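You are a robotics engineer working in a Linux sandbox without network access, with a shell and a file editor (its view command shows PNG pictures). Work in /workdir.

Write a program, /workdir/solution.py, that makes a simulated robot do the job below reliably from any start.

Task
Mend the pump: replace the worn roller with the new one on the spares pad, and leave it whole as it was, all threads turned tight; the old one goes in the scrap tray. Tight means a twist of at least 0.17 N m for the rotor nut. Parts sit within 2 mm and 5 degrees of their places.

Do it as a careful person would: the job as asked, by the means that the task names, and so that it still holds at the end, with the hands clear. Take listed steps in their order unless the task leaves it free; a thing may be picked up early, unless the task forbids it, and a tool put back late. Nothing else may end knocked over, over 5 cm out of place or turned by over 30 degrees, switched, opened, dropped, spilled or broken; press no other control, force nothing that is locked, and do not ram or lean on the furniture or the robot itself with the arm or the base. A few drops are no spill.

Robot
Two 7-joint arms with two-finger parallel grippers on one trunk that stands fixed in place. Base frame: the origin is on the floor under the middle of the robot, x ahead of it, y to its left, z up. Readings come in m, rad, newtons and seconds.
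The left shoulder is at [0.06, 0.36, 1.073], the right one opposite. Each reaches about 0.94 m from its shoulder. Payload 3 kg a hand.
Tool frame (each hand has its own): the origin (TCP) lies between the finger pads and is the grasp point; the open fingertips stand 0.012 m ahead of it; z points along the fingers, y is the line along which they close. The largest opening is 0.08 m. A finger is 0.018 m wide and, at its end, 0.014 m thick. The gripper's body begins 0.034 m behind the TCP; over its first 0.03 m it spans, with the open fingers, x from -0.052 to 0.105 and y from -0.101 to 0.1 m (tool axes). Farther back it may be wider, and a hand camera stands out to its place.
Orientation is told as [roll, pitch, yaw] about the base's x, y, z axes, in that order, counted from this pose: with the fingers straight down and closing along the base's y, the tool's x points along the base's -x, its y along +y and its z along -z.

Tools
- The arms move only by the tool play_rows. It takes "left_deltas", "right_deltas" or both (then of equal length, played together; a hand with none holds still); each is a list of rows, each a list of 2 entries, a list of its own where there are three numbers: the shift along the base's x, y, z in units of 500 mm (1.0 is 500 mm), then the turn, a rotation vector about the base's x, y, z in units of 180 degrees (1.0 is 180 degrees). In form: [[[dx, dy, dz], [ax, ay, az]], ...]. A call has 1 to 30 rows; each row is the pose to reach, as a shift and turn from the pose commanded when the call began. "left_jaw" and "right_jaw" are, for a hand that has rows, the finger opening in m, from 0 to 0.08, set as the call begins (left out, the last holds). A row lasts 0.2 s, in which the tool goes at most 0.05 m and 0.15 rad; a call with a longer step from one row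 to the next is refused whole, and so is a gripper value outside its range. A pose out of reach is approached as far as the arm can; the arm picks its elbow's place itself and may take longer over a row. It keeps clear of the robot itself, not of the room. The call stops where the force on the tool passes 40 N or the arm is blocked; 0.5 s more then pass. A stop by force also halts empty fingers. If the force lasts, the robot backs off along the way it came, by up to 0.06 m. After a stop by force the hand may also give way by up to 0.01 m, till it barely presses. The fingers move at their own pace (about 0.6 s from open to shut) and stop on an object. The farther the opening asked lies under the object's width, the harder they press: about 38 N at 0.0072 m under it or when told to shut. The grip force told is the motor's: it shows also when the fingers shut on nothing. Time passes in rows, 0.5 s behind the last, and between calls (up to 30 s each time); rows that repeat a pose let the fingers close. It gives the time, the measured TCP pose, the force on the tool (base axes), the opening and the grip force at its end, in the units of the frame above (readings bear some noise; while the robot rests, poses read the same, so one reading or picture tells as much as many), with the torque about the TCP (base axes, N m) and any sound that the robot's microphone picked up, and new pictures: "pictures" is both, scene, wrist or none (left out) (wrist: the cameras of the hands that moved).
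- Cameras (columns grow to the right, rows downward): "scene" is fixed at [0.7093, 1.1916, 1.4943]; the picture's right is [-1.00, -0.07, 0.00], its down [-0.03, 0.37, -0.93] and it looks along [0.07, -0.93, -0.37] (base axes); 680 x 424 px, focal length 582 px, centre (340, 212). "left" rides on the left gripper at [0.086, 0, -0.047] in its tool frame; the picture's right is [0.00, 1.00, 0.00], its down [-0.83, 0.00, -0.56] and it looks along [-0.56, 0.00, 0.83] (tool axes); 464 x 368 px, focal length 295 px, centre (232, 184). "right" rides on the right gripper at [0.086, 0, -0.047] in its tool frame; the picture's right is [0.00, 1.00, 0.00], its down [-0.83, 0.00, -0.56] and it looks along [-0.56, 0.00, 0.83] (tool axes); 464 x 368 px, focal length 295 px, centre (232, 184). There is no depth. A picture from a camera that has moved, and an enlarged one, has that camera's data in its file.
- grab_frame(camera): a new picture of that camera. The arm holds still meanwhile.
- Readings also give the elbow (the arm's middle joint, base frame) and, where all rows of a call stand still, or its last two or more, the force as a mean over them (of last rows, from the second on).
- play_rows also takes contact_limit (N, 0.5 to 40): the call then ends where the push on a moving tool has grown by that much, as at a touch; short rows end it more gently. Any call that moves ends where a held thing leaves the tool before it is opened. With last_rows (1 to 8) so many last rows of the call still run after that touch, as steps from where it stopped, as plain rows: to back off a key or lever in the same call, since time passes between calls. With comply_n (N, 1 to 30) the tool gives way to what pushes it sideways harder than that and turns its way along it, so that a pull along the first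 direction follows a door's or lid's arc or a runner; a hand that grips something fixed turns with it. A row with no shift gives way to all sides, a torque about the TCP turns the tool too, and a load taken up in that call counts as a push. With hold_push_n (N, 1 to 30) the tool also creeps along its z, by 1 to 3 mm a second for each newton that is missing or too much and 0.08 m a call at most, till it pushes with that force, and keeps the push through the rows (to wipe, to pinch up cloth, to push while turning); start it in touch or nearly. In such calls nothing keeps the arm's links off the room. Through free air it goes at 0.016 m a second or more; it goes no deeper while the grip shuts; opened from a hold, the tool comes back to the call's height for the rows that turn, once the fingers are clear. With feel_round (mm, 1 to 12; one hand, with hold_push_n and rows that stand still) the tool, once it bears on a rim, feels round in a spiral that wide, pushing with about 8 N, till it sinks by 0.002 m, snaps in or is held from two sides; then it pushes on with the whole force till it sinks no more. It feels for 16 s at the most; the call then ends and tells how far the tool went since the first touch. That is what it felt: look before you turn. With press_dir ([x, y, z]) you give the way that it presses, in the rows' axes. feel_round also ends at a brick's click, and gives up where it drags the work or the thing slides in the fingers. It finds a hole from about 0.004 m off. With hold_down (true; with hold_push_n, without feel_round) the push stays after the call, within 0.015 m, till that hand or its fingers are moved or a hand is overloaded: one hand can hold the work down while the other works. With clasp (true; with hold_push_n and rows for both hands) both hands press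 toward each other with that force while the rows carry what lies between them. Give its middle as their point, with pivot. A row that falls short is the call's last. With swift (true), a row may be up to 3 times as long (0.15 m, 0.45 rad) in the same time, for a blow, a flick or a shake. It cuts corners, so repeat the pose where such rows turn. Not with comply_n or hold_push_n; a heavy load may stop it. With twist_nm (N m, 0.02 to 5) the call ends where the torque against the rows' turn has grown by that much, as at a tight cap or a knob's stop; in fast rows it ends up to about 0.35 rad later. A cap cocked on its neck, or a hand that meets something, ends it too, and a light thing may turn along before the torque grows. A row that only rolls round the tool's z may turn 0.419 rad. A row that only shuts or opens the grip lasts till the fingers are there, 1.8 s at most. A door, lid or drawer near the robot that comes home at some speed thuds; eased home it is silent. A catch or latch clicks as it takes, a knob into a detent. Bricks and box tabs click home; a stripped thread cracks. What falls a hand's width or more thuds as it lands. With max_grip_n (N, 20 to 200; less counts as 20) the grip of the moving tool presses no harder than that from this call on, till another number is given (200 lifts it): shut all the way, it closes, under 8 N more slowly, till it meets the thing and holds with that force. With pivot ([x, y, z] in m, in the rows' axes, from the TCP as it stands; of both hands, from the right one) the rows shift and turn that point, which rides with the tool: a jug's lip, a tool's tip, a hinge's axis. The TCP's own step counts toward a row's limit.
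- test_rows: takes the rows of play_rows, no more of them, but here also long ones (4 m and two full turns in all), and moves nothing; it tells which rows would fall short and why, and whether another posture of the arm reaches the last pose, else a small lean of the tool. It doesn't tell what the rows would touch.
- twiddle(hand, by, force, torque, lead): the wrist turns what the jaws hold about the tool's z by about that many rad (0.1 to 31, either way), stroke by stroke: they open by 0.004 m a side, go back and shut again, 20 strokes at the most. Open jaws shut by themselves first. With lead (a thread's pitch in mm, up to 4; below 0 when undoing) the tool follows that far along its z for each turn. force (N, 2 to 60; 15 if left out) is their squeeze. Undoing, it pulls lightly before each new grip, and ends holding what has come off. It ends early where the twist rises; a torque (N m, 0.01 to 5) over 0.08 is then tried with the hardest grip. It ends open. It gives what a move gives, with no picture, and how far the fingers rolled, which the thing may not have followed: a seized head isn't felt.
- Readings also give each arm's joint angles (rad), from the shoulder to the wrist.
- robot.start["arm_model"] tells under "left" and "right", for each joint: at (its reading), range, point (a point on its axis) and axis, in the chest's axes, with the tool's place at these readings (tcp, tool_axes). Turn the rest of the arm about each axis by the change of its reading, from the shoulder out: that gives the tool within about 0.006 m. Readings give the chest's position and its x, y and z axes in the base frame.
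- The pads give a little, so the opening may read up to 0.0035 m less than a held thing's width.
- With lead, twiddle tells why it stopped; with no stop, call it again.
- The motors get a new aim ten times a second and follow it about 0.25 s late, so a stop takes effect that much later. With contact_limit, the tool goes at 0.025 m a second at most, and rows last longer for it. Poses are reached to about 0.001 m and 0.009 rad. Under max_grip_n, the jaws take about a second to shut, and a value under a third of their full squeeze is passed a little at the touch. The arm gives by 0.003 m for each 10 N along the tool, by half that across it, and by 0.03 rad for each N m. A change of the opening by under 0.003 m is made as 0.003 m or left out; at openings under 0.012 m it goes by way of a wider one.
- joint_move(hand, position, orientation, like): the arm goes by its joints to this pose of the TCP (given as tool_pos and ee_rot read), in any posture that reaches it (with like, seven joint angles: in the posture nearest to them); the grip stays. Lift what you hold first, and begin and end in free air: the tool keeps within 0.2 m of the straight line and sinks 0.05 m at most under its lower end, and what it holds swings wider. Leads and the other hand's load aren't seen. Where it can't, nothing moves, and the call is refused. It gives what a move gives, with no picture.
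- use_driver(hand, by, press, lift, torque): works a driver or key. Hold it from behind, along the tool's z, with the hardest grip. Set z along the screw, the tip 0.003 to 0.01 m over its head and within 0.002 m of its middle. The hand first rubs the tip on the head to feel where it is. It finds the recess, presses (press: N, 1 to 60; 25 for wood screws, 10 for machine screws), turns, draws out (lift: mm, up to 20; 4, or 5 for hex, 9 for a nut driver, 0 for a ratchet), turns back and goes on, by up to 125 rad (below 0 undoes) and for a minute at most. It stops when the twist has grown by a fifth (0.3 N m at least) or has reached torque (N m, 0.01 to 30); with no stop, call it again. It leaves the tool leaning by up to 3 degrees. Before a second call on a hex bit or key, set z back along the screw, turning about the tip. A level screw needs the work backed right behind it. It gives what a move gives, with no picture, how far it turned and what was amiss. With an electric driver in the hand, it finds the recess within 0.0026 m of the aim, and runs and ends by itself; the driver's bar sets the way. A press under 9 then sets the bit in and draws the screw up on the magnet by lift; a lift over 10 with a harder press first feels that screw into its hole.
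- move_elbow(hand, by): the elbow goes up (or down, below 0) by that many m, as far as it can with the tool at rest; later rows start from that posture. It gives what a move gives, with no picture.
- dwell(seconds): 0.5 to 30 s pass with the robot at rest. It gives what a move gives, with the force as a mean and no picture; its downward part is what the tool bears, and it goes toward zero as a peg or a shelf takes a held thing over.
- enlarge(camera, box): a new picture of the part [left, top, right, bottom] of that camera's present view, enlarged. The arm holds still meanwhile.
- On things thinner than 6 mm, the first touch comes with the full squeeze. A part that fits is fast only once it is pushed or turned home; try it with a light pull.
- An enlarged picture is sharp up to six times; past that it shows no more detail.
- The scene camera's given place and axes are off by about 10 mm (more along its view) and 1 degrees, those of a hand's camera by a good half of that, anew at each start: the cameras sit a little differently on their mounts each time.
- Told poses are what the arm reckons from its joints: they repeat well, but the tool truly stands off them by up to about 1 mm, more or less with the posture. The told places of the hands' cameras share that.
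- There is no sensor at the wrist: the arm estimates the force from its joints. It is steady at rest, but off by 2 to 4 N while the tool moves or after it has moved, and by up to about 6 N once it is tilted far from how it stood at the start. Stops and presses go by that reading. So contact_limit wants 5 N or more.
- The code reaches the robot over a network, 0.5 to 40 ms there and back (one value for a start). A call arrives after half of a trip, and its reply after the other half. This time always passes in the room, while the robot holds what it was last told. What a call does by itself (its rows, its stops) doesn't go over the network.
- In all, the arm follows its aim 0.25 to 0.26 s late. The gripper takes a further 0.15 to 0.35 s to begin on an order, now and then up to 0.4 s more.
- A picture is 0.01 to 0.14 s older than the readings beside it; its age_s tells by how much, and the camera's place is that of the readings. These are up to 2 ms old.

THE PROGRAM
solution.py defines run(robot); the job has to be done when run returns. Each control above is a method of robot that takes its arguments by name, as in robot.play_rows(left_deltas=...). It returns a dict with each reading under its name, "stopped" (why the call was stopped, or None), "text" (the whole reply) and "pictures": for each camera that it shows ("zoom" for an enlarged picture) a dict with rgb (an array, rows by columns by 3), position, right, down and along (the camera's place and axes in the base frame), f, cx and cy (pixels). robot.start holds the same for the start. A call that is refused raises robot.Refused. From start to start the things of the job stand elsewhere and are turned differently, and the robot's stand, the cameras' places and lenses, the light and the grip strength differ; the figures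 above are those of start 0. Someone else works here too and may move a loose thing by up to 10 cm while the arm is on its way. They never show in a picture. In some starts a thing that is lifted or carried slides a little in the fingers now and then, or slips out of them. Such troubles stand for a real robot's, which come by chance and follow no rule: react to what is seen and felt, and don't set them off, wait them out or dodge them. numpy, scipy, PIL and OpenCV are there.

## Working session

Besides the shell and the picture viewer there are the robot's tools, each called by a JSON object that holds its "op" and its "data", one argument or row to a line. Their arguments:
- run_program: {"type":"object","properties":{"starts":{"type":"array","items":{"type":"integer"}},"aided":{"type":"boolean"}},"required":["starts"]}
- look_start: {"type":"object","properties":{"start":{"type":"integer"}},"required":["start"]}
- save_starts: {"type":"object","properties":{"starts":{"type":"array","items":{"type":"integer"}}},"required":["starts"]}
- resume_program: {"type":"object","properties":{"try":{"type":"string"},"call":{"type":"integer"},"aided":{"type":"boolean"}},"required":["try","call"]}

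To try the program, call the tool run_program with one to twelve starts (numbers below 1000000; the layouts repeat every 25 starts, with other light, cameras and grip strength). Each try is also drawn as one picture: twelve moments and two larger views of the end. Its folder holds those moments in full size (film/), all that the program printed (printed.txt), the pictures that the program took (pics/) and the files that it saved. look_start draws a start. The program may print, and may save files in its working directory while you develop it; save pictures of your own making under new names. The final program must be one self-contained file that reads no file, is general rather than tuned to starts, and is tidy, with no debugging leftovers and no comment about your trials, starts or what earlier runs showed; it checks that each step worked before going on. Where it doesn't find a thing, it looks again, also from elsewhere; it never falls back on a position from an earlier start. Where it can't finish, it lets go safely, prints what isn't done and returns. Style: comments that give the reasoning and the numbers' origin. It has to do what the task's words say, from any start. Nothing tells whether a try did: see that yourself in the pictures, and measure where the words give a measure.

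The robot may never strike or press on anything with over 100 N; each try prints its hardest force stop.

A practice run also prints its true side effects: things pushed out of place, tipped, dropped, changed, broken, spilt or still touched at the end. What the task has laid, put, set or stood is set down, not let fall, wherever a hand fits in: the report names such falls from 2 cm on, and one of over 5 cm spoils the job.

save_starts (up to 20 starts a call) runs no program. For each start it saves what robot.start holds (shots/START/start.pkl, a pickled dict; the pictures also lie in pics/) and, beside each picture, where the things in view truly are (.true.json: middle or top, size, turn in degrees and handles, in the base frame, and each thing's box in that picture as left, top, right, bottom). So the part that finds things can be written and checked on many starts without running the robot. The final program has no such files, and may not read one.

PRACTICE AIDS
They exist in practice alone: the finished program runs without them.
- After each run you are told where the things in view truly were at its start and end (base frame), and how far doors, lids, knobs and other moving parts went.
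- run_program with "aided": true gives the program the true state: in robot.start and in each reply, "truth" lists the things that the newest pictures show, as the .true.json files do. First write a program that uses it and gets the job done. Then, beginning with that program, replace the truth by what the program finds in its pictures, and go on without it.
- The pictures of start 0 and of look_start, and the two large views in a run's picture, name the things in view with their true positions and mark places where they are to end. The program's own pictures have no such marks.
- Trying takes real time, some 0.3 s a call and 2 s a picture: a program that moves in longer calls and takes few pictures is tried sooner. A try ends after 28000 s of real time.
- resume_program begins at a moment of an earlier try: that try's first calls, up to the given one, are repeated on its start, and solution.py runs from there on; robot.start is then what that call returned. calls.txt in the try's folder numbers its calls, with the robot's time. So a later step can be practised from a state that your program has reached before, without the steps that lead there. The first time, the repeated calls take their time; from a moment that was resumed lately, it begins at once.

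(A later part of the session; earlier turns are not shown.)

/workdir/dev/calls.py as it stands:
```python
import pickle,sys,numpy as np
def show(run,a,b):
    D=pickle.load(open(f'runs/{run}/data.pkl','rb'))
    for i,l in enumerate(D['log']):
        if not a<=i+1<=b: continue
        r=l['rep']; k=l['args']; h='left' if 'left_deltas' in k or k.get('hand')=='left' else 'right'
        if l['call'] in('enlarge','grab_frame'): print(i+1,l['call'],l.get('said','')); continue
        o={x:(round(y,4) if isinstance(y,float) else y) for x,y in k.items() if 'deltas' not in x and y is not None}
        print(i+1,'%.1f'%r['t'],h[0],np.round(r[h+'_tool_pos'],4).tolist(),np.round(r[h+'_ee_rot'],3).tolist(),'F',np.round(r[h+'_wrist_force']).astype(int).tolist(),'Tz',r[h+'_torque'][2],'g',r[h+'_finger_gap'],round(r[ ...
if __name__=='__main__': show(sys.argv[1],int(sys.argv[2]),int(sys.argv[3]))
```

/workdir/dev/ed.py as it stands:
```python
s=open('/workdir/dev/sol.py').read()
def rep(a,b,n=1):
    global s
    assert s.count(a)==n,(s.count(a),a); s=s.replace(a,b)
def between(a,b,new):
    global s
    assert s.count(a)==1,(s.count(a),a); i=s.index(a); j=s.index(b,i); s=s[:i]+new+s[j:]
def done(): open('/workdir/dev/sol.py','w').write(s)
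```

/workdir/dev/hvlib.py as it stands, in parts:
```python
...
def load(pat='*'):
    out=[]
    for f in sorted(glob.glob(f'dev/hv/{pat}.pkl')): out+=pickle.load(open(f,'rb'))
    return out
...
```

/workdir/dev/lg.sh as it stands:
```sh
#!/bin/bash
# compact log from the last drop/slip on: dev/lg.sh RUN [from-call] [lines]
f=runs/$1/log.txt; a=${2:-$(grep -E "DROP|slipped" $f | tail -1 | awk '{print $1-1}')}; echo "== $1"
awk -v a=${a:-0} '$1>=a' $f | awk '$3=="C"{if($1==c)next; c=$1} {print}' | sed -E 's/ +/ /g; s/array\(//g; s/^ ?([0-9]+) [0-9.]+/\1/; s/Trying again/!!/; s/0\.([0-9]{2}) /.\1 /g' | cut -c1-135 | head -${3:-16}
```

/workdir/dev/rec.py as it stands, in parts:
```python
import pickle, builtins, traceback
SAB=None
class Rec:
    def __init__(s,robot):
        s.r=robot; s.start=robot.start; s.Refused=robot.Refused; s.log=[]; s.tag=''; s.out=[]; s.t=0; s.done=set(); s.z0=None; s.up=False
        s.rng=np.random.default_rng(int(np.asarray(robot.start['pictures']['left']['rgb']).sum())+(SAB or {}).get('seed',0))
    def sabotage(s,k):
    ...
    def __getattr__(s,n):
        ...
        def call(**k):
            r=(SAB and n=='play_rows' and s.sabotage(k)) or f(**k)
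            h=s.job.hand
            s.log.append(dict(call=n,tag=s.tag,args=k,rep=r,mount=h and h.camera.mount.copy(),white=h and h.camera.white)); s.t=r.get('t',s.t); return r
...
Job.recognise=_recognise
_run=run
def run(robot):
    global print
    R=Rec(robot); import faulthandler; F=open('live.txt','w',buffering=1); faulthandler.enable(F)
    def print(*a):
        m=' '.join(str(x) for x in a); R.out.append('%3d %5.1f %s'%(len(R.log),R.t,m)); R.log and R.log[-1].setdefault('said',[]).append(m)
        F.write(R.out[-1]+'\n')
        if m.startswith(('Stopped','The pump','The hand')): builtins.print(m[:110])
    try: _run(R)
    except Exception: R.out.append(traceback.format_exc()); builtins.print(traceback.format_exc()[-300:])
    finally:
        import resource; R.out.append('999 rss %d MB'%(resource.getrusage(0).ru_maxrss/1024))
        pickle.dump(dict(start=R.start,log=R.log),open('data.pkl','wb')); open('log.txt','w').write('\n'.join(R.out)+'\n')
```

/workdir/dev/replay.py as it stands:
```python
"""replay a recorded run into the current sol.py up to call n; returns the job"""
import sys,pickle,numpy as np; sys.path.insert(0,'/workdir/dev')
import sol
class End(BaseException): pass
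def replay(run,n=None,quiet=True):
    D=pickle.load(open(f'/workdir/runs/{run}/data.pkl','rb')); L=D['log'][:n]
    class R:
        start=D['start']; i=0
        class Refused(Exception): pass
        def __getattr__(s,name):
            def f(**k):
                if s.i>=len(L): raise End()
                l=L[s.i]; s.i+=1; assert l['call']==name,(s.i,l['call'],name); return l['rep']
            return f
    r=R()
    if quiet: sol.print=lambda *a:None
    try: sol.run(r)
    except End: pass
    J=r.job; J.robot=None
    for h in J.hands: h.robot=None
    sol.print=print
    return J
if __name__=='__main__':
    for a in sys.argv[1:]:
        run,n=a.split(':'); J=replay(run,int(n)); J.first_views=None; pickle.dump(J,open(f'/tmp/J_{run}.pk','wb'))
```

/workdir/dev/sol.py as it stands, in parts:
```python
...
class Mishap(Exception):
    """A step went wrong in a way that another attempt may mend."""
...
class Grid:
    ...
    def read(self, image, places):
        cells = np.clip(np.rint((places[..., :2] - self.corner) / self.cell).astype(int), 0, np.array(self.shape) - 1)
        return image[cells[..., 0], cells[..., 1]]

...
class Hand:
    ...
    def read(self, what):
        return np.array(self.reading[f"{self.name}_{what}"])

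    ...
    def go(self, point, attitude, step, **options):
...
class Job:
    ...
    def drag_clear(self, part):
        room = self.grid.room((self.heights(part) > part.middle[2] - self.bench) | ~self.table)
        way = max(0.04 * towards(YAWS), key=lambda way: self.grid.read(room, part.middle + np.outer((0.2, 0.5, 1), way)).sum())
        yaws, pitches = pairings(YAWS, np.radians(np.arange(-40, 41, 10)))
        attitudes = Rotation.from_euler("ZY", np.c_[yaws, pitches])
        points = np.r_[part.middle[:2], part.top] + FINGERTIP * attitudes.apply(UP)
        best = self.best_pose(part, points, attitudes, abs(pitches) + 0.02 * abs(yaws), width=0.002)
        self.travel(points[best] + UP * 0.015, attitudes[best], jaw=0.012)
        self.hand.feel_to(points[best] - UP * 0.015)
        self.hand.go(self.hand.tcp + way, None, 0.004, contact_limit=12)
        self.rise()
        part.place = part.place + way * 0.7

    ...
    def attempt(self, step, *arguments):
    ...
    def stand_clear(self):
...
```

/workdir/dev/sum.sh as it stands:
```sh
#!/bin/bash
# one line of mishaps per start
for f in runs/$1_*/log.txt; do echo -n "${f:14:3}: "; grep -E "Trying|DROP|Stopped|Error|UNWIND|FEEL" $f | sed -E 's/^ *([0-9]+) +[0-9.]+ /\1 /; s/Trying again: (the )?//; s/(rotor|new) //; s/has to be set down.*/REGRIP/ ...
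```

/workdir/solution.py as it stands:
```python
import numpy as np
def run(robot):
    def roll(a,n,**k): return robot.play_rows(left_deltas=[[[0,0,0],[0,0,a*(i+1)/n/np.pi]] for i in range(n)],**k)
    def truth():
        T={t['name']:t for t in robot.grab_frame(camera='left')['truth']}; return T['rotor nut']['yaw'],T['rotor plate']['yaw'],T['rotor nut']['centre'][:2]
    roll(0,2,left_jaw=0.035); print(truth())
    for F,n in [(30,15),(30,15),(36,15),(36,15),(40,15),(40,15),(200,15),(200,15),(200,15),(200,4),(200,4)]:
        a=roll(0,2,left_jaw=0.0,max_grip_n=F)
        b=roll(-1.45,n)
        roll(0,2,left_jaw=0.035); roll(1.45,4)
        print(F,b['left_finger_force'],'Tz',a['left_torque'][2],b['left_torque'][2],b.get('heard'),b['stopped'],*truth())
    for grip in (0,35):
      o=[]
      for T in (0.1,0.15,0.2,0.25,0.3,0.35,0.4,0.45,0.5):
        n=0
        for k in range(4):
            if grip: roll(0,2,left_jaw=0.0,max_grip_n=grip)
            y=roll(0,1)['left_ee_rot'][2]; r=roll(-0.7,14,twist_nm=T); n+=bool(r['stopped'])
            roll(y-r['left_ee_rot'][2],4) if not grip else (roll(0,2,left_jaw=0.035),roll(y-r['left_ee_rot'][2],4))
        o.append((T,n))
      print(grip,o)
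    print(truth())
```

```bash
cd /workdir; python3 - <<'E'
s=open('dev/rec.py').read()
s=s.replace("SAB=None\n","SAB=None\nREPLAY=None\n")
s=s.replace("        s.rng=np.random","""        s.old=[]
        if REPLAY:
            D=pickle.load(open('/workdir/runs/%s/data.pkl'%REPLAY[0],'rb')); s.start=D['start']; s.old=D['log'][:REPLAY[1]]; robot=s
        s.rng=np.random""")
s=s.replace("            r=(SAB and","""            if len(s.log)<len(s.old):
                l=s.old[len(s.log)]; assert l['call']==n,(len(s.log),l['call'],n); r=l['rep']
            else: r=(SAB and""")
open('dev/rec.py','w').write(s)
E
cat > dev/mk.sh <<'E'
#!/bin/bash
# dev/mk.sh [final | SAB-dict [REPLAY-tuple]]
cd /workdir
if [ "$1" = final ]; then grep -v '#DEV' dev/sol.py > solution.py; else cat dev/sol.py dev/rec.py | sed "s/^SAB=None/SAB=${1:-None}/; s/^REPLAY=None/REPLAY=${2:-None}/" > solution.py; fi
python3 -c "import solution"
E
cat > /tmp/e.py <<'E'
exec(open('/workdir/dev/ed.py').read())
rep("self.hand.go(self.hand.tcp + way, None, 0.004, contact_limit=12)","self.hand.go(self.hand.tcp + way, None, 0.004, hold_push_n=7)")
done()
E
python3 /tmp/e.py; cat > /tmp/a.py <<'E'
import sys; sys.path.insert(0,'dev')
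import replay
J=replay.replay('032_start197',364)
E
python3 /tmp/a.py 2>&1 | tail -2
```

```text
                             ^^^^^^^^^^^^^^^
AssertionError: (301, 'enlarge', 'play_rows')
```

```bash
cd /workdir; python3 - <<'E'
s=open('dev/rec.py').read()
s=s.replace("""        s.old=[]
        if REPLAY:
            D=pickle.load(open('/workdir/runs/%s/data.pkl'%REPLAY[0],'rb')); s.start=D['start']; s.old=D['log'][:REPLAY[1]]; robot=s
""","")
s=s.replace("""            if len(s.log)<len(s.old):
                l=s.old[len(s.log)]; assert l['call']==n,(len(s.log),l['call'],n); r=l['rep']
            else: r=(SAB and""","            r=(SAB and")
s=s.replace("_run=run\n",'''_run=run
def rebuild(run,n):
    """the job as the run's own code left it after n calls, re-classed to the present code"""
    import types,sys
    src=open('/workdir/runs/%s/solution.py'%run).read().split('import pickle, builtins, traceback')[0]
    old=types.ModuleType('old'); sys.modules['old']=old; exec(src,old.__dict__); old.print=lambda *a:None
    D=pickle.load(open('/workdir/runs/%s/data.pkl'%run,'rb')); L=D['log'][:n]
    class End(BaseException): pass
    class P:
        start=D['start']; i=0
        class Refused(Exception): pass
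        def __getattr__(s,name):
            def f(**k):
                if s.i>=len(L): raise End()
                l=L[s.i]; s.i+=1; assert l['call']==name,(s.i,l['call'],name); return l['rep']
            return f
    p=P()
    try: old.run(p)
    except End: pass
    J=p.job; fresh=Job(p)
    for o in [J,J.grid,J.grip,J.rotor,*J.parts,*J.hands,*[h.camera for h in J.hands],*[h.whole_view for h in J.hands],*sum(J.first_views.values(),[])]:
        if o is not None: o.__class__=globals()[type(o).__name__]
    for a,b in zip(J.parts+[J.rotor],fresh.parts+[fresh.rotor]): a.colour,a.rims,a.blob=b.colour,b.rims,b.blob
    for a,b in zip([J]+J.hands,[fresh]+fresh.hands):
        for k,v in vars(b).items(): a.__dict__.setdefault(k,v)
    return J,p.tag,D['start']
def _resume(R):
    J,tag,R.start=rebuild(*REPLAY); R.job=J
    for o in [J]+J.hands: o.robot=R
    steps=J.steps(); steps=steps[[s[0] for s in steps].index(tag):]; first=[1]
    def step(f,*a):
        if first: first.pop(); raise Mishap('resumed')
        f(*a)
    try:
        for s in steps: R.tag=s[0]; J.attempt(step,*s[1:])
        print("The pump is mended.")
    except Stuck as e: print('Stopped',e)
    J.stand_clear()
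if REPLAY: _run=_resume
''')
open('dev/rec.py','w').write(s)
E
dev/mk.sh None "('032_start197',353)"
```

```text
(no output)
```

{"op": "resume_program", "data": {
  "try": "032_start197",
  "call": 353,
  "aided": true
}}

```text
start 197: the program crashed; ended at 609 s after 0 calls; force stops 0; side effects: none; picture: runs/036_start197/film.png
truly, at the start (base frame, m): roller middle [0.817, 0.144, 0.947], turned -90.0 degrees; roller middle [0.817, 0.096, 0.947], turned -90.0 degrees; roller middle [0.83, 0.359, 0.884], turned 130.0 degrees; rotor plate middle [0.796, 0.12, 0.969], turned -90.0 degrees; rotor nut middle [0.803, 0.12, 0.984], turned -90.0 degrees; pump guard middle [0.803, 0.12, 0.972], turned -90.0 degrees; worn roller middle [0.775, 0.12, 0.947], turned -90.0 degrees; scrap top [0.768, -0.08, 0.874], turned -90.0 degrees; scrap tray middle [0.768, -0.08, 0.882], turned -90.0 degrees
truly, at the end (base frame, m): roller middle [0.817, 0.144, 0.947], turned -90.0 degrees; roller middle [0.775, 0.12, 0.947], turned 41.0 degrees; rotor plate middle [0.796, 0.12, 0.97], turned -90.0 degrees; rotor nut middle [0.91, 0.459, 0.882], turned -109.0 degrees; pump guard middle [0.742, 0.494, 0.922], turned -90.0 degrees; worn roller middle [0.772, -0.08, 0.888], turned -89.0 degrees; scrap top [0.768, -0.08, 0.874], turned -90.0 degrees; spares pad middle [0.758, 0.3, 0.871], turned -90.0 degrees; peristaltic pump middle [0.795, 0.12, 0.93], turned -90.0 degrees; leaflet middle [1.065, 0.289, 1.003], turned -76.0 degrees; scrap tray middle [0.768, -0.08, 0.882], turned -90.0 degrees
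truly, parts that move: left lab cupboard door turns from 0 (shut) to 108 (open) degrees: 0 at the start, 0 to 0 on the way, 0 at the end; right lab cupboard door turns from 0 (shut) to 108 (open) degrees: 0 at the start, 0 to 0 on the way, 0 at the end
Traceback (most recent call last):
  File "solution.py", line 1442, in run
    R=Rec(robot); import faulthandler; F=open('live.txt','w',buffering=1); faulthandler.enable(F)
  File "solution.py", line 1369, in __init__
    s.rng=np.random.default_rng(int(np.asarray(robot.start['pictures']['left']['rgb']).sum())+(SAB or {}).get('seed',0))
                                               ~~~~~~~~~~~~~~~~~~~~~~~^^^^^^^^
KeyError: 'left'
```

```bash
cd /workdir; sed -i "s/s.rng=np.random.default_rng(int(np.asarray(robot.start\['pictures'\]\['left'\]\['rgb'\]).sum())+/s.rng=np.random.default_rng((0 if REPLAY else int(np.asarray(robot.start['pictures']['left']['rgb']).sum()))+/" dev/rec.py; dev/mk.sh None "('032_start197',353)"; cd /tmp; python3 - <<'E'
import runpy
g=runpy.run_path('/workdir/solution.py'); J,tag,_=g['rebuild']('032_start197',353); print(tag,J.stray.name,J.lost.name,J.hand.holding)
E
```

```text
refit and tighten the rotor nut rotor nut rotor nut None
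```

{"op": "resume_program", "data": {
  "try": "032_start197",
  "call": 353,
  "aided": true
}}

```text
start 197: the program ran to its end; ended at 957 s after 167 calls; force stops 0; side effects: none; picture: runs/037_start197/film.png
truly, at the start (base frame, m): roller middle [0.817, 0.144, 0.947], turned -90.0 degrees; roller middle [0.817, 0.096, 0.947], turned -90.0 degrees; roller middle [0.83, 0.359, 0.884], turned 130.0 degrees; rotor plate middle [0.796, 0.12, 0.969], turned -90.0 degrees; rotor nut middle [0.803, 0.12, 0.984], turned -90.0 degrees; pump guard middle [0.803, 0.12, 0.972], turned -90.0 degrees; worn roller middle [0.775, 0.12, 0.947], turned -90.0 degrees; scrap top [0.768, -0.08, 0.874], turned -90.0 degrees; scrap tray middle [0.768, -0.08, 0.882], turned -90.0 degrees
truly, at the end (base frame, m): roller middle [0.815, 0.145, 0.947], turned -90.0 degrees; roller middle [0.773, 0.121, 0.947], turned 41.0 degrees; rotor plate middle [0.794, 0.121, 0.969], turned -90.0 degrees; rotor nut middle [0.802, 0.121, 0.984], turned -110.0 degrees; pump guard middle [0.802, 0.121, 0.972], turned -90.0 degrees; worn roller middle [0.772, -0.08, 0.888], turned -89.0 degrees; scrap top [0.768, -0.08, 0.874], turned -90.0 degrees
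truly, parts that move: left lab cupboard door turns from 0 (shut) to 108 (open) degrees: 0 at the start, 0 to 0 on the way, 0 at the end
The pump is mended.
```

```bash
cd /workdir; dev/lg.sh 037_start197 1 70 | cut -c1-125; python3 dev/calls.py 037_start197 13 19 | cut -c1-150
```

```text
== 037_start197
7 C rotor nut [0.913 0.458 0.871] 0.27
11 E rotor nut 37:13/27:14 33:15/10:18 87:25/73:19 ([0.9112, 0.4594, 0.8821]), [ 0.94, -0.34, 0.02]))
11 true [0.91, 0.459, 0.882] tilt 90 yaw -109.0 ok
11 !!: there is no room for the hand at the rotor nut.
11 P rotor nut [0.907 0.459 0.906] [-170. 20. 0.] cost .41 0.41
21 E rotor nut 97:25/58:17 ([0.9046, .47 , 0.8776]), [0., 0., 1.]))
21 true [0.904, 0.469, 0.877] tilt 0 yaw -58.0 ok
21 P rotor nut [0.902 .47 0.886] [-170. 15. 0.] cost .97 0.97
24 M rotor nut [0.9046 0.4692 0.8706] d[-0. -0.8] yaw -0.315 q0.92
28 P rotor nut [0.842 0.326 0.885] [0. 0. 0.] cost .21 0.21
28 P rotor nut [0.842 0.328 0.886] [80. 15. 0.] cost .03 0.03
36 M rotor plate [0.8018 0.1215 0.9616] d[-0.4 0.9] yaw -0.004 q0.72
40 E rotor nut 97:25/58:17 ([0.8422, 0.3275, 0.8776]), [0., 0., 1.]))
40 true [0.842, 0.326, 0.877] tilt 0 yaw -169.0 ok
40 P rotor nut [0.842 0.328 0.885] [0. 0. 0.] cost .28 0.28
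43 M rotor nut [0.8417 0.3272 0.8706] d[-0.6 -0.3] yaw -2.234 q0.97
55 L rotor nut 5.8 0.5
58 pull 0.0 8.7
107 T .00 f42.3 0.06
117 T .00 stopped in row 2 (left hand): the torque grew by the amount f41.8 0.05
127 T .00 stopped in row 3 (left hand): the torque grew by the amount f42.1 -0.13
133 G rotor nut 0.9922 None
137 M rotor nut [0.8018 0.121 0.9776] d[-0. -0.4] yaw 0.000 q0.97
141 E guard 79:19 ([0.7376, 0.4961, 0.9226]), [0., 0., 1.]))
141 true [0.738, 0.496, 0.922] tilt 0 yaw -90.0 ok
141 P guard [0.738 0.496 0.968] [0. 0. 0.] cost .28 0.28
144 M guard [0.7373 0.4965 0.8706] d[-0.4 0.4] yaw 0.000 q0.92
158 L guard 2.1 1.8
164 G guard 1.0245 snap
165 The pump is mended.
999 rss 506 MB
13 664.4 l [0.9072, 0.459, 0.9208] [0.002, 0.345, -2.965] F [-2, 0, 2] Tz 0.04 g 0.0118 0 [12]  
14 668.0 l [0.9075, 0.4585, 0.9059] [0.003, 0.347, -2.965] F [-3, 1, 0] Tz 0.02 g 0.0118 0 [7] nd): the force on the tool changed by as much as  
15 670.6 l [0.8724, 0.4672, 0.8931] [0.002, 0.345, -2.965] F [-2, 1, 1] Tz -0.08 g 0.0118 0 [7]  
16 671.9 l [0.8729, 0.4666, 1.0207] [0.0, 0.354, -2.971] F [-2, 0, 0] Tz 0.1 g 0.0118 0 []  
17 677.8 l [0.8482, 0.4602, 1.0222] [-0.01, -0.054, 0.299] F [-3, -2, 0] Tz -0.06 g 0.08 0 [0.08]  
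18 679.9 l [0.8445, 0.459, 1.0219] [-0.007, -0.011, 0.798] F [-2, -2, -1] Tz -0.08 g 0.08 0 [0.08]  
19 enlarge 
```

```bash
cd /workdir; dev/mk.sh
```

```text
(no output)
```

{"op": "run_program", "data": {
  "starts": [207,210,211,212,213,214,215,216,217,218,219,220],
  "aided": true
}}

```text
start 207: the program ran to its end; ended at 634 s after 365 calls; force stops 0; side effects: none; picture: runs/038_start207/film.png
truly, at the start (base frame, m): roller middle [0.717, -0.006, 0.947], turned -90.0 degrees; roller middle [0.717, -0.054, 0.947], turned -90.0 degrees; roller middle [0.587, 0.105, 0.884], turned 175.0 degrees; rotor plate middle [0.696, -0.03, 0.969], turned -90.0 degrees; rotor nut middle [0.703, -0.03, 0.984], turned -90.0 degrees; pump guard middle [0.703, -0.03, 0.972], turned -90.0 degrees; worn roller middle [0.675, -0.03, 0.947], turned -90.0 degrees; scrap top [0.668, -0.23, 0.874], turned -90.0 degrees; spares pad middle [0.658, 0.15, 0.871], turned -90.0 degrees; scrap tray middle [0.668, -0.23, 0.882], turned -90.0 degrees; peristaltic pump middle [0.695, -0.03, 0.93], turned -90.0 degrees
truly, at the end (base frame, m): roller middle [0.716, -0.006, 0.947], turned -89.0 degrees; roller middle [0.717, -0.055, 0.947], turned -90.0 degrees; roller middle [0.675, -0.031, 0.947], turned 174.0 degrees; rotor plate middle [0.695, -0.03, 0.969], turned -90.0 degrees; rotor nut middle [0.703, -0.03, 0.984], turned -176.0 degrees; pump guard middle [0.703, -0.03, 0.972], turned -89.0 degrees; worn roller middle [0.67, -0.231, 0.888], turned -89.0 degrees; scrap top [0.668, -0.23, 0.874], turned -90.0 degrees
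truly, parts that move: left lab cupboard door turns from 0 (shut) to 108 (open) degrees: 0 at the start, 0 to 0 on the way, 0 at the end; right lab cupboard door turns from 0 (shut) to 108 (open) degrees: 0 at the start, 0 to 0 on the way, 0 at the end
The pump is mended.

start 210: the program ran to its end; ended at 694 s after 407 calls; force stops 0; side effects: none; picture: runs/038_start210/film.png
truly, at the start (base frame, m): roller middle [0.717, 0.044, 0.947], turned -90.0 degrees; roller middle [0.717, -0.004, 0.947], turned -90.0 degrees; roller middle [0.606, 0.219, 0.886], turned -72.0 degrees; rotor plate middle [0.696, 0.02, 0.969], turned -90.0 degrees; rotor nut middle [0.703, 0.02, 0.984], turned -90.0 degrees; pump guard middle [0.703, 0.02, 0.972], turned -90.0 degrees; worn roller middle [0.675, 0.02, 0.947], turned -90.0 degrees; scrap top [0.668, -0.18, 0.874], turned -90.0 degrees; spares pad middle [0.649, 0.196, 0.871], turned -97.0 degrees; scrap tray middle [0.668, -0.18, 0.882], turned -90.0 degrees
truly, at the end (base frame, m): pump guard middle [0.703, 0.02, 0.972], turned -89.0 degrees; worn roller middle [0.67, -0.18, 0.888], turned -90.0 degrees; scrap top [0.668, -0.18, 0.874], turned -90.0 degrees
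truly, parts that move: left lab cupboard door turns from 0 (shut) to 108 (open) degrees: 0 at the start, 0 to 0 on the way, 0 at the end; right lab cupboard door turns from 0 (shut) to 108 (open) degrees: 0 at the start, 0 to 0 on the way, 0 at the end; top lab drawer unit drawer slides from 0 (shut) to 445 (open) mm: 0 at the start, 0 to 0 on the way, 0 at the end
The pump is mended.

start 211: the program ran to its end; ended at 634 s after 364 calls; force stops 0; side effects: none; picture: runs/038_start211/film.png
truly, at the start (base frame, m): roller middle [0.767, -0.006, 0.947], turned -90.0 degrees; roller middle [0.767, -0.054, 0.947], turned -90.0 degrees; roller middle [0.696, 0.078, 0.884], turned 15.0 degrees; rotor plate middle [0.746, -0.03, 0.969], turned -90.0 degrees; rotor nut middle [0.753, -0.03, 0.984], turned -90.0 degrees; pump guard middle [0.753, -0.03, 0.972], turned -90.0 degrees; worn roller middle [0.725, -0.03, 0.947], turned -90.0 degrees; scrap top [0.718, -0.23, 0.874], turned -90.0 degrees; spares pad middle [0.708, 0.15, 0.871], turned -90.0 degrees; peristaltic pump middle [0.745, -0.03, 0.93], turned -90.0 degrees
truly, at the end (base frame, m): roller middle [0.767, -0.006, 0.947], turned -90.0 degrees; roller middle [0.767, -0.054, 0.947], turned -90.0 degrees; roller middle [0.725, -0.03, 0.947], turned 75.0 degrees; rotor plate middle [0.746, -0.03, 0.969], turned -90.0 degrees; rotor nut middle [0.753, -0.03, 0.984], turned 151.0 degrees; pump guard middle [0.753, -0.03, 0.972], turned -90.0 degrees; worn roller middle [0.721, -0.23, 0.888], turned -80.0 degrees; scrap top [0.718, -0.23, 0.874], turned -90.0 degrees
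truly, parts that move: right lab cupboard door turns from 0 (shut) to 108 (open) degrees: 0 at the start, 0 to 0 on the way, 0 at the end; left lab cupboard door turns from 0 (shut) to 108 (open) degrees: 0 at the start, 0 to 0 on the way, 0 at the end
The pump is mended.

start 212: the program ran to its end; ended at 666 s after 394 calls; force stops 0; side effects: none; picture: runs/038_start212/film.png
truly, at the start (base frame, m): roller middle [0.717, -0.056, 0.947], turned -90.0 degrees; roller middle [0.717, -0.104, 0.947], turned -90.0 degrees; roller middle [0.722, 0.083, 0.884], turned -35.0 degrees; rotor plate middle [0.696, -0.08, 0.969], turned -90.0 degrees; rotor nut middle [0.703, -0.08, 0.984], turned -90.0 degrees; pump guard middle [0.703, -0.08, 0.972], turned -90.0 degrees; worn roller middle [0.675, -0.08, 0.947], turned -90.0 degrees; scrap top [0.668, -0.28, 0.874], turned -90.0 degrees; spares pad middle [0.658, 0.1, 0.871], turned -90.0 degrees; scrap tray middle [0.668, -0.28, 0.882], turned -90.0 degrees; peristaltic pump middle [0.695, -0.08, 0.93], turned -90.0 degrees
truly, at the end (base frame, m): roller middle [0.717, -0.056, 0.947], turned -90.0 degrees; roller middle [0.717, -0.104, 0.947], turned -90.0 degrees; roller middle [0.675, -0.08, 0.947], turned -75.0 degrees; rotor plate middle [0.696, -0.08, 0.969], turned -91.0 degrees; rotor nut middle [0.703, -0.08, 0.984], turned 149.0 degrees; pump guard middle [0.703, -0.08, 0.972], turned -91.0 degrees; worn roller middle [0.671, -0.28, 0.888], turned -100.0 degrees; scrap top [0.669, -0.28, 0.874], turned -90.0 degrees; scrap tray middle [0.669, -0.28, 0.882], turned -90.0 degrees
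truly, parts that move: left lab cupboard door turns from 0 (shut) to 108 (open) degrees: 0 at the start, 0 to 0 on the way, 0 at the end; right lab cupboard door turns from 0 (shut) to 108 (open) degrees: 0 at the start, 0 to 0 on the way, 0 at the end
The pump is mended.

start 213: the program ran to its end; ended at 763 s after 434 calls; force stops 0; side effects: none; picture: runs/038_start213/film.png
truly, at the start (base frame, m): roller middle [0.717, -0.056, 0.947], turned -90.0 degrees; roller middle [0.717, -0.104, 0.947], turned -90.0 degrees; roller middle [0.745, 0.088, 0.884], turned -171.0 degrees; rotor plate middle [0.696, -0.08, 0.969], turned -90.0 degrees; rotor nut middle [0.703, -0.08, 0.984], turned -90.0 degrees; pump guard middle [0.703, -0.08, 0.972], turned -90.0 degrees; worn roller middle [0.675, -0.08, 0.947], turned -90.0 degrees; scrap top [0.668, -0.28, 0.874], turned -90.0 degrees; scrap tray middle [0.668, -0.28, 0.882], turned -90.0 degrees; peristaltic pump middle [0.695, -0.08, 0.93], turned -90.0 degrees; spares pad middle [0.658, 0.1, 0.871], turned -90.0 degrees
truly, at the end (base frame, m): roller middle [0.717, -0.056, 0.947], turned -90.0 degrees; roller middle [0.717, -0.104, 0.947], turned -90.0 degrees; roller middle [0.675, -0.08, 0.947], turned 147.0 degrees; rotor plate middle [0.696, -0.08, 0.969], turned -91.0 degrees; rotor nut middle [0.703, -0.08, 0.984], turned 147.0 degrees; pump guard middle [0.703, -0.08, 0.972], turned -90.0 degrees; worn roller middle [0.672, -0.28, 0.888], turned -101.0 degrees; scrap top [0.669, -0.28, 0.874], turned -90.0 degrees; scrap tray middle [0.669, -0.28, 0.882], turned -90.0 degrees
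truly, parts that move: left lab cupboard door turns from 0 (shut) to 108 (open) degrees: 0 at the start, 0 to 0 on the way, 0 at the end; right lab cupboard door turns from 0 (shut) to 108 (open) degrees: 0 at the start, 0 to 0 on the way, 0 at the end
The pump is mended.

start 214: the program ran to its end; ended at 654 s after 388 calls; force stops 0; side effects: none; picture: runs/038_start214/film.png
truly, at the start (base frame, m): roller middle [0.717, 0.144, 0.947], turned -90.0 degrees; roller middle [0.717, 0.096, 0.947], turned -90.0 degrees; roller middle [0.761, 0.404, 0.884], turned -140.0 degrees; rotor plate middle [0.696, 0.12, 0.969], turned -90.0 degrees; rotor nut middle [0.703, 0.12, 0.984], turned -90.0 degrees; pump guard middle [0.703, 0.12, 0.972], turned -90.0 degrees; worn roller middle [0.675, 0.12, 0.947], turned -90.0 degrees; scrap top [0.668, -0.08, 0.874], turned -90.0 degrees; scrap tray middle [0.668, -0.08, 0.882], turned -90.0 degrees; spares pad middle [0.658, 0.3, 0.871], turned -90.0 degrees; peristaltic pump middle [0.695, 0.12, 0.93], turned -90.0 degrees
truly, at the end (base frame, m): roller middle [0.717, 0.144, 0.947], turned -90.0 degrees; roller middle [0.717, 0.096, 0.947], turned -90.0 degrees; roller middle [0.675, 0.12, 0.947], turned -109.0 degrees; rotor plate middle [0.695, 0.12, 0.969], turned -90.0 degrees; rotor nut middle [0.703, 0.12, 0.984], turned 163.0 degrees; pump guard middle [0.703, 0.12, 0.972], turned -90.0 degrees; worn roller middle [0.67, -0.081, 0.888], turned -90.0 degrees; scrap top [0.668, -0.08, 0.874], turned -90.0 degrees; spares pad middle [0.658, 0.3, 0.871], turned -90.0 degrees
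truly, parts that move: left lab cupboard door turns from 0 (shut) to 108 (open) degrees: 0 at the start, 0 to 0 on the way, 0 at the end; right lab cupboard door turns from 0 (shut) to 108 (open) degrees: 0 at the start, 0 to 0 on the way, 0 at the end
The pump is mended.

start 215: the program ran to its end; ended at 635 s after 372 calls; force stops 0; side effects: none; picture: runs/038_start215/film.png
truly, at the start (base frame, m): roller middle [0.717, 0.144, 0.947], turned -90.0 degrees; roller middle [0.717, 0.096, 0.947], turned -90.0 degrees; roller middle [0.613, 0.391, 0.884], turned -53.0 degrees; rotor plate middle [0.696, 0.12, 0.969], turned -90.0 degrees; rotor nut middle [0.703, 0.12, 0.984], turned -90.0 degrees; pump guard middle [0.703, 0.12, 0.972], turned -90.0 degrees; worn roller middle [0.675, 0.12, 0.947], turned -90.0 degrees; scrap top [0.668, -0.08, 0.874], turned -90.0 degrees; scrap tray middle [0.668, -0.08, 0.882], turned -90.0 degrees; spares pad middle [0.658, 0.3, 0.871], turned -90.0 degrees; peristaltic pump middle [0.695, 0.12, 0.93], turned -90.0 degrees
truly, at the end (base frame, m): roller middle [0.717, 0.144, 0.947], turned -90.0 degrees; roller middle [0.717, 0.096, 0.947], turned -90.0 degrees; roller middle [0.675, 0.12, 0.947], turned -52.0 degrees; rotor plate middle [0.696, 0.12, 0.969], turned -90.0 degrees; rotor nut middle [0.703, 0.12, 0.984], turned 164.0 degrees; pump guard middle [0.703, 0.12, 0.972], turned -90.0 degrees; worn roller middle [0.671, -0.08, 0.888], turned -90.0 degrees; scrap top [0.668, -0.081, 0.874], turned -90.0 degrees; spares pad middle [0.658, 0.3, 0.871], turned -90.0 degrees
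truly, parts that move: left lab cupboard door turns from 0 (shut) to 108 (open) degrees: 0 at the start, 0 to 0 on the way, 0 at the end; right lab cupboard door turns from 0 (shut) to 108 (open) degrees: 0 at the start, 0 to 0 on the way, 0 at the end
The pump is mended.

start 216: the program ran to its end; ended at 908 s after 407 calls; force stops 2, the hardest at 40 N; side effects: none; picture: runs/038_start216/film.png
truly, at the start (base frame, m): roller middle [0.717, 0.044, 0.947], turned -90.0 degrees; roller middle [0.717, -0.004, 0.947], turned -90.0 degrees; roller middle [0.825, 0.15, 0.884], turned 96.0 degrees; rotor plate middle [0.696, 0.02, 0.969], turned -90.0 degrees; rotor nut middle [0.703, 0.02, 0.984], turned -90.0 degrees; pump guard middle [0.703, 0.02, 0.972], turned -90.0 degrees; worn roller middle [0.675, 0.02, 0.947], turned -90.0 degrees; scrap top [0.668, -0.18, 0.874], turned -90.0 degrees; scrap tray middle [0.668, -0.18, 0.882], turned -90.0 degrees
truly, at the end (base frame, m): roller middle [0.717, 0.044, 0.947], turned -90.0 degrees; roller middle [0.717, -0.004, 0.947], turned -90.0 degrees; roller middle [0.675, 0.02, 0.947], turned 97.0 degrees; rotor plate middle [0.696, 0.02, 0.969], turned -90.0 degrees; rotor nut middle [0.629, 0.16, 0.879], turned -28.0 degrees; pump guard middle [0.749, 0.376, 0.922], turned -90.0 degrees; worn roller middle [0.668, -0.181, 0.888], turned -112.0 degrees; scrap top [0.668, -0.18, 0.874], turned -90.0 degrees
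truly, parts that move: left lab cupboard door turns from 0 (shut) to 108 (open) degrees: 0 at the start, 0 to 0 on the way, 0 at the end; right lab cupboard door turns from 0 (shut) to 108 (open) degrees: 0 at the start, 0 to 0 on the way, 0 at the end
Stopped: the arm makes no headway. Not done: refit and tighten the rotor nut; refit the guard.

start 217: the program ran to its end; ended at 840 s after 479 calls; force stops 0; side effects: none; picture: runs/038_start217/film.png
truly, at the start (base frame, m): roller middle [0.717, 0.044, 0.947], turned -90.0 degrees; roller middle [0.717, -0.004, 0.947], turned -90.0 degrees; roller middle [0.737, 0.264, 0.884], turned 170.0 degrees; rotor plate middle [0.696, 0.02, 0.969], turned -90.0 degrees; rotor nut middle [0.703, 0.02, 0.984], turned -90.0 degrees; pump guard middle [0.703, 0.02, 0.972], turned -90.0 degrees; worn roller middle [0.675, 0.02, 0.947], turned -90.0 degrees; scrap top [0.668, -0.18, 0.874], turned -90.0 degrees; scrap tray middle [0.668, -0.18, 0.882], turned -90.0 degrees; spares pad middle [0.658, 0.2, 0.871], turned -90.0 degrees; peristaltic pump middle [0.695, 0.02, 0.93], turned -90.0 degrees
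truly, at the end (base frame, m): roller middle [0.717, 0.044, 0.947], turned -90.0 degrees; roller middle [0.717, -0.004, 0.947], turned -90.0 degrees; roller middle [0.675, 0.02, 0.947], turned 98.0 degrees; rotor plate middle [0.696, 0.02, 0.969], turned -90.0 degrees; rotor nut middle [0.703, 0.02, 0.984], turned 154.0 degrees; pump guard middle [0.703, 0.02, 0.972], turned -90.0 degrees; worn roller middle [0.67, -0.177, 0.888], turned -91.0 degrees; scrap top [0.668, -0.18, 0.874], turned -90.0 degrees
truly, parts that move: left lab cupboard door turns from 0 (shut) to 108 (open) degrees: 0 at the start, 0 to 0 on the way, 0 at the end; right lab cupboard door turns from 0 (shut) to 108 (open) degrees: 0 at the start, 0 to 0 on the way, 0 at the end
The pump is mended.

start 218: the program ran to its end; ended at 673 s after 385 calls; force stops 0; side effects: none; picture: runs/038_start218/film.png
truly, at the start (base frame, m): roller middle [0.817, 0.144, 0.947], turned -90.0 degrees; roller middle [0.817, 0.096, 0.947], turned -90.0 degrees; roller middle [0.7, 0.225, 0.884], turned -161.0 degrees; rotor plate middle [0.796, 0.12, 0.969], turned -90.0 degrees; rotor nut middle [0.803, 0.12, 0.984], turned -90.0 degrees; pump guard middle [0.803, 0.12, 0.972], turned -90.0 degrees; worn roller middle [0.775, 0.12, 0.947], turned -90.0 degrees; scrap top [0.768, -0.08, 0.874], turned -90.0 degrees; spares pad middle [0.758, 0.3, 0.871], turned -90.0 degrees; peristaltic pump middle [0.795, 0.12, 0.93], turned -90.0 degrees
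truly, at the end (base frame, m): roller middle [0.816, 0.144, 0.947], turned -90.0 degrees; roller middle [0.816, 0.096, 0.947], turned -90.0 degrees; roller middle [0.774, 0.12, 0.947], turned -151.0 degrees; rotor plate middle [0.795, 0.12, 0.969], turned -90.0 degrees; rotor nut middle [0.803, 0.12, 0.984], turned 106.0 degrees; pump guard middle [0.803, 0.12, 0.972], turned -90.0 degrees; worn roller middle [0.772, -0.08, 0.888], turned -90.0 degrees; scrap top [0.768, -0.08, 0.874], turned -90.0 degrees
truly, parts that move: left lab cupboard door turns from 0 (shut) to 108 (open) degrees: 0 at the start, 0 to 0 on the way, 0 at the end; right lab cupboard door turns from 0 (shut) to 108 (open) degrees: 0 at the start, 0 to 0 on the way, 0 at the end
The pump is mended.

start 219: the program ran to its end; ended at 642 s after 376 calls; force stops 0; side effects: none; picture: runs/038_start219/film.png
truly, at the start (base frame, m): roller middle [0.767, 0.044, 0.947], turned -90.0 degrees; roller middle [0.767, -0.004, 0.947], turned -90.0 degrees; roller middle [0.651, 0.125, 0.884], turned 158.0 degrees; rotor plate middle [0.746, 0.02, 0.969], turned -90.0 degrees; rotor nut middle [0.753, 0.02, 0.984], turned -90.0 degrees; pump guard middle [0.753, 0.02, 0.972], turned -90.0 degrees; worn roller middle [0.725, 0.02, 0.947], turned -90.0 degrees; scrap top [0.718, -0.18, 0.874], turned -90.0 degrees; spares pad middle [0.708, 0.2, 0.871], turned -90.0 degrees; scrap tray middle [0.718, -0.18, 0.882], turned -90.0 degrees; peristaltic pump middle [0.745, 0.02, 0.93], turned -90.0 degrees
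truly, at the end (base frame, m): roller middle [0.767, 0.044, 0.947], turned -90.0 degrees; roller middle [0.767, -0.004, 0.947], turned -90.0 degrees; roller middle [0.725, 0.02, 0.947], turned 168.0 degrees; rotor plate middle [0.746, 0.02, 0.969], turned -90.0 degrees; rotor nut middle [0.753, 0.02, 0.984], turned 158.0 degrees; pump guard middle [0.753, 0.02, 0.972], turned -90.0 degrees; worn roller middle [0.724, -0.182, 0.888], turned -110.0 degrees; scrap top [0.718, -0.18, 0.874], turned -90.0 degrees
truly, parts that move: left lab cupboard door turns from 0 (shut) to 108 (open) degrees: 0 at the start, 0 to 0 on the way, 0 at the end; right lab cupboard door turns from 0 (shut) to 108 (open) degrees: 0 at the start, 0 to 0 on the way, 0 at the end
The pump is mended.

start 220: the program ran to its end; ended at 608 s after 360 calls; force stops 0; side effects: none; picture: runs/038_start220/film.png
truly, at the start (base frame, m): roller middle [0.717, 0.094, 0.947], turned -90.0 degrees; roller middle [0.717, 0.046, 0.947], turned -90.0 degrees; roller middle [0.734, 0.206, 0.884], turned -14.0 degrees; rotor plate middle [0.696, 0.07, 0.969], turned -90.0 degrees; rotor nut middle [0.703, 0.07, 0.984], turned -90.0 degrees; pump guard middle [0.703, 0.07, 0.972], turned -90.0 degrees; worn roller middle [0.675, 0.07, 0.947], turned -90.0 degrees; scrap top [0.668, -0.13, 0.874], turned -90.0 degrees; scrap tray middle [0.668, -0.13, 0.882], turned -90.0 degrees; spares pad middle [0.658, 0.25, 0.871], turned -90.0 degrees; peristaltic pump middle [0.695, 0.07, 0.93], turned -90.0 degrees
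truly, at the end (base frame, m): roller middle [0.716, 0.094, 0.947], turned -90.0 degrees; roller middle [0.716, 0.046, 0.947], turned -90.0 degrees; roller middle [0.674, 0.07, 0.947], turned 65.0 degrees; rotor plate middle [0.696, 0.07, 0.969], turned -90.0 degrees; rotor nut middle [0.703, 0.07, 0.984], turned 140.0 degrees; pump guard middle [0.703, 0.07, 0.972], turned -90.0 degrees; worn roller middle [0.668, -0.132, 0.888], turned -90.0 degrees; scrap top [0.668, -0.13, 0.874], turned -90.0 degrees
truly, parts that move: left lab cupboard door turns from 0 (shut) to 108 (open) degrees: 0 at the start, 0 to 0 on the way, 0 at the end; right lab cupboard door turns from 0 (shut) to 108 (open) degrees: 0 at the start, 0 to 0 on the way, 0 at the end
The pump is mended.
```

```bash
cd /workdir; dev/sum.sh 038 2>&1 | head -100
```

```text
207: 
210: 205 FEEL stopped in row 8 (left hand): it sank and;350 guard SLIP;
211: 203 FEEL stopped in row 8 (right hand): it sank an;
212: 200 FEEL stopped in row 8 (right hand): it sank an;220 plate MOVED;
213: 193 roller REGRIP;207 roller MOVED;235 roller REGRIP;
214: 191 roller REGRIP;
215: 
216: 253 nut MOVED;280 nut REGRIP;300 nut SLIP;322 fingers missed the nut;357 nut REGRIP;361 nut did not come to rest where it should;362 stopped in row 5 (left hand): the force on the;370 arm makes no headway;378 arm makes no headway;386 arm makes no headway;394 arm makes no headway;402 arm makes no headway;402 Stopped: the arm makes no headway. Not done: r;
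217: 203 roller SLIP;263 there is no room for the hand at the roller;
218: 
219: 
220: 
```

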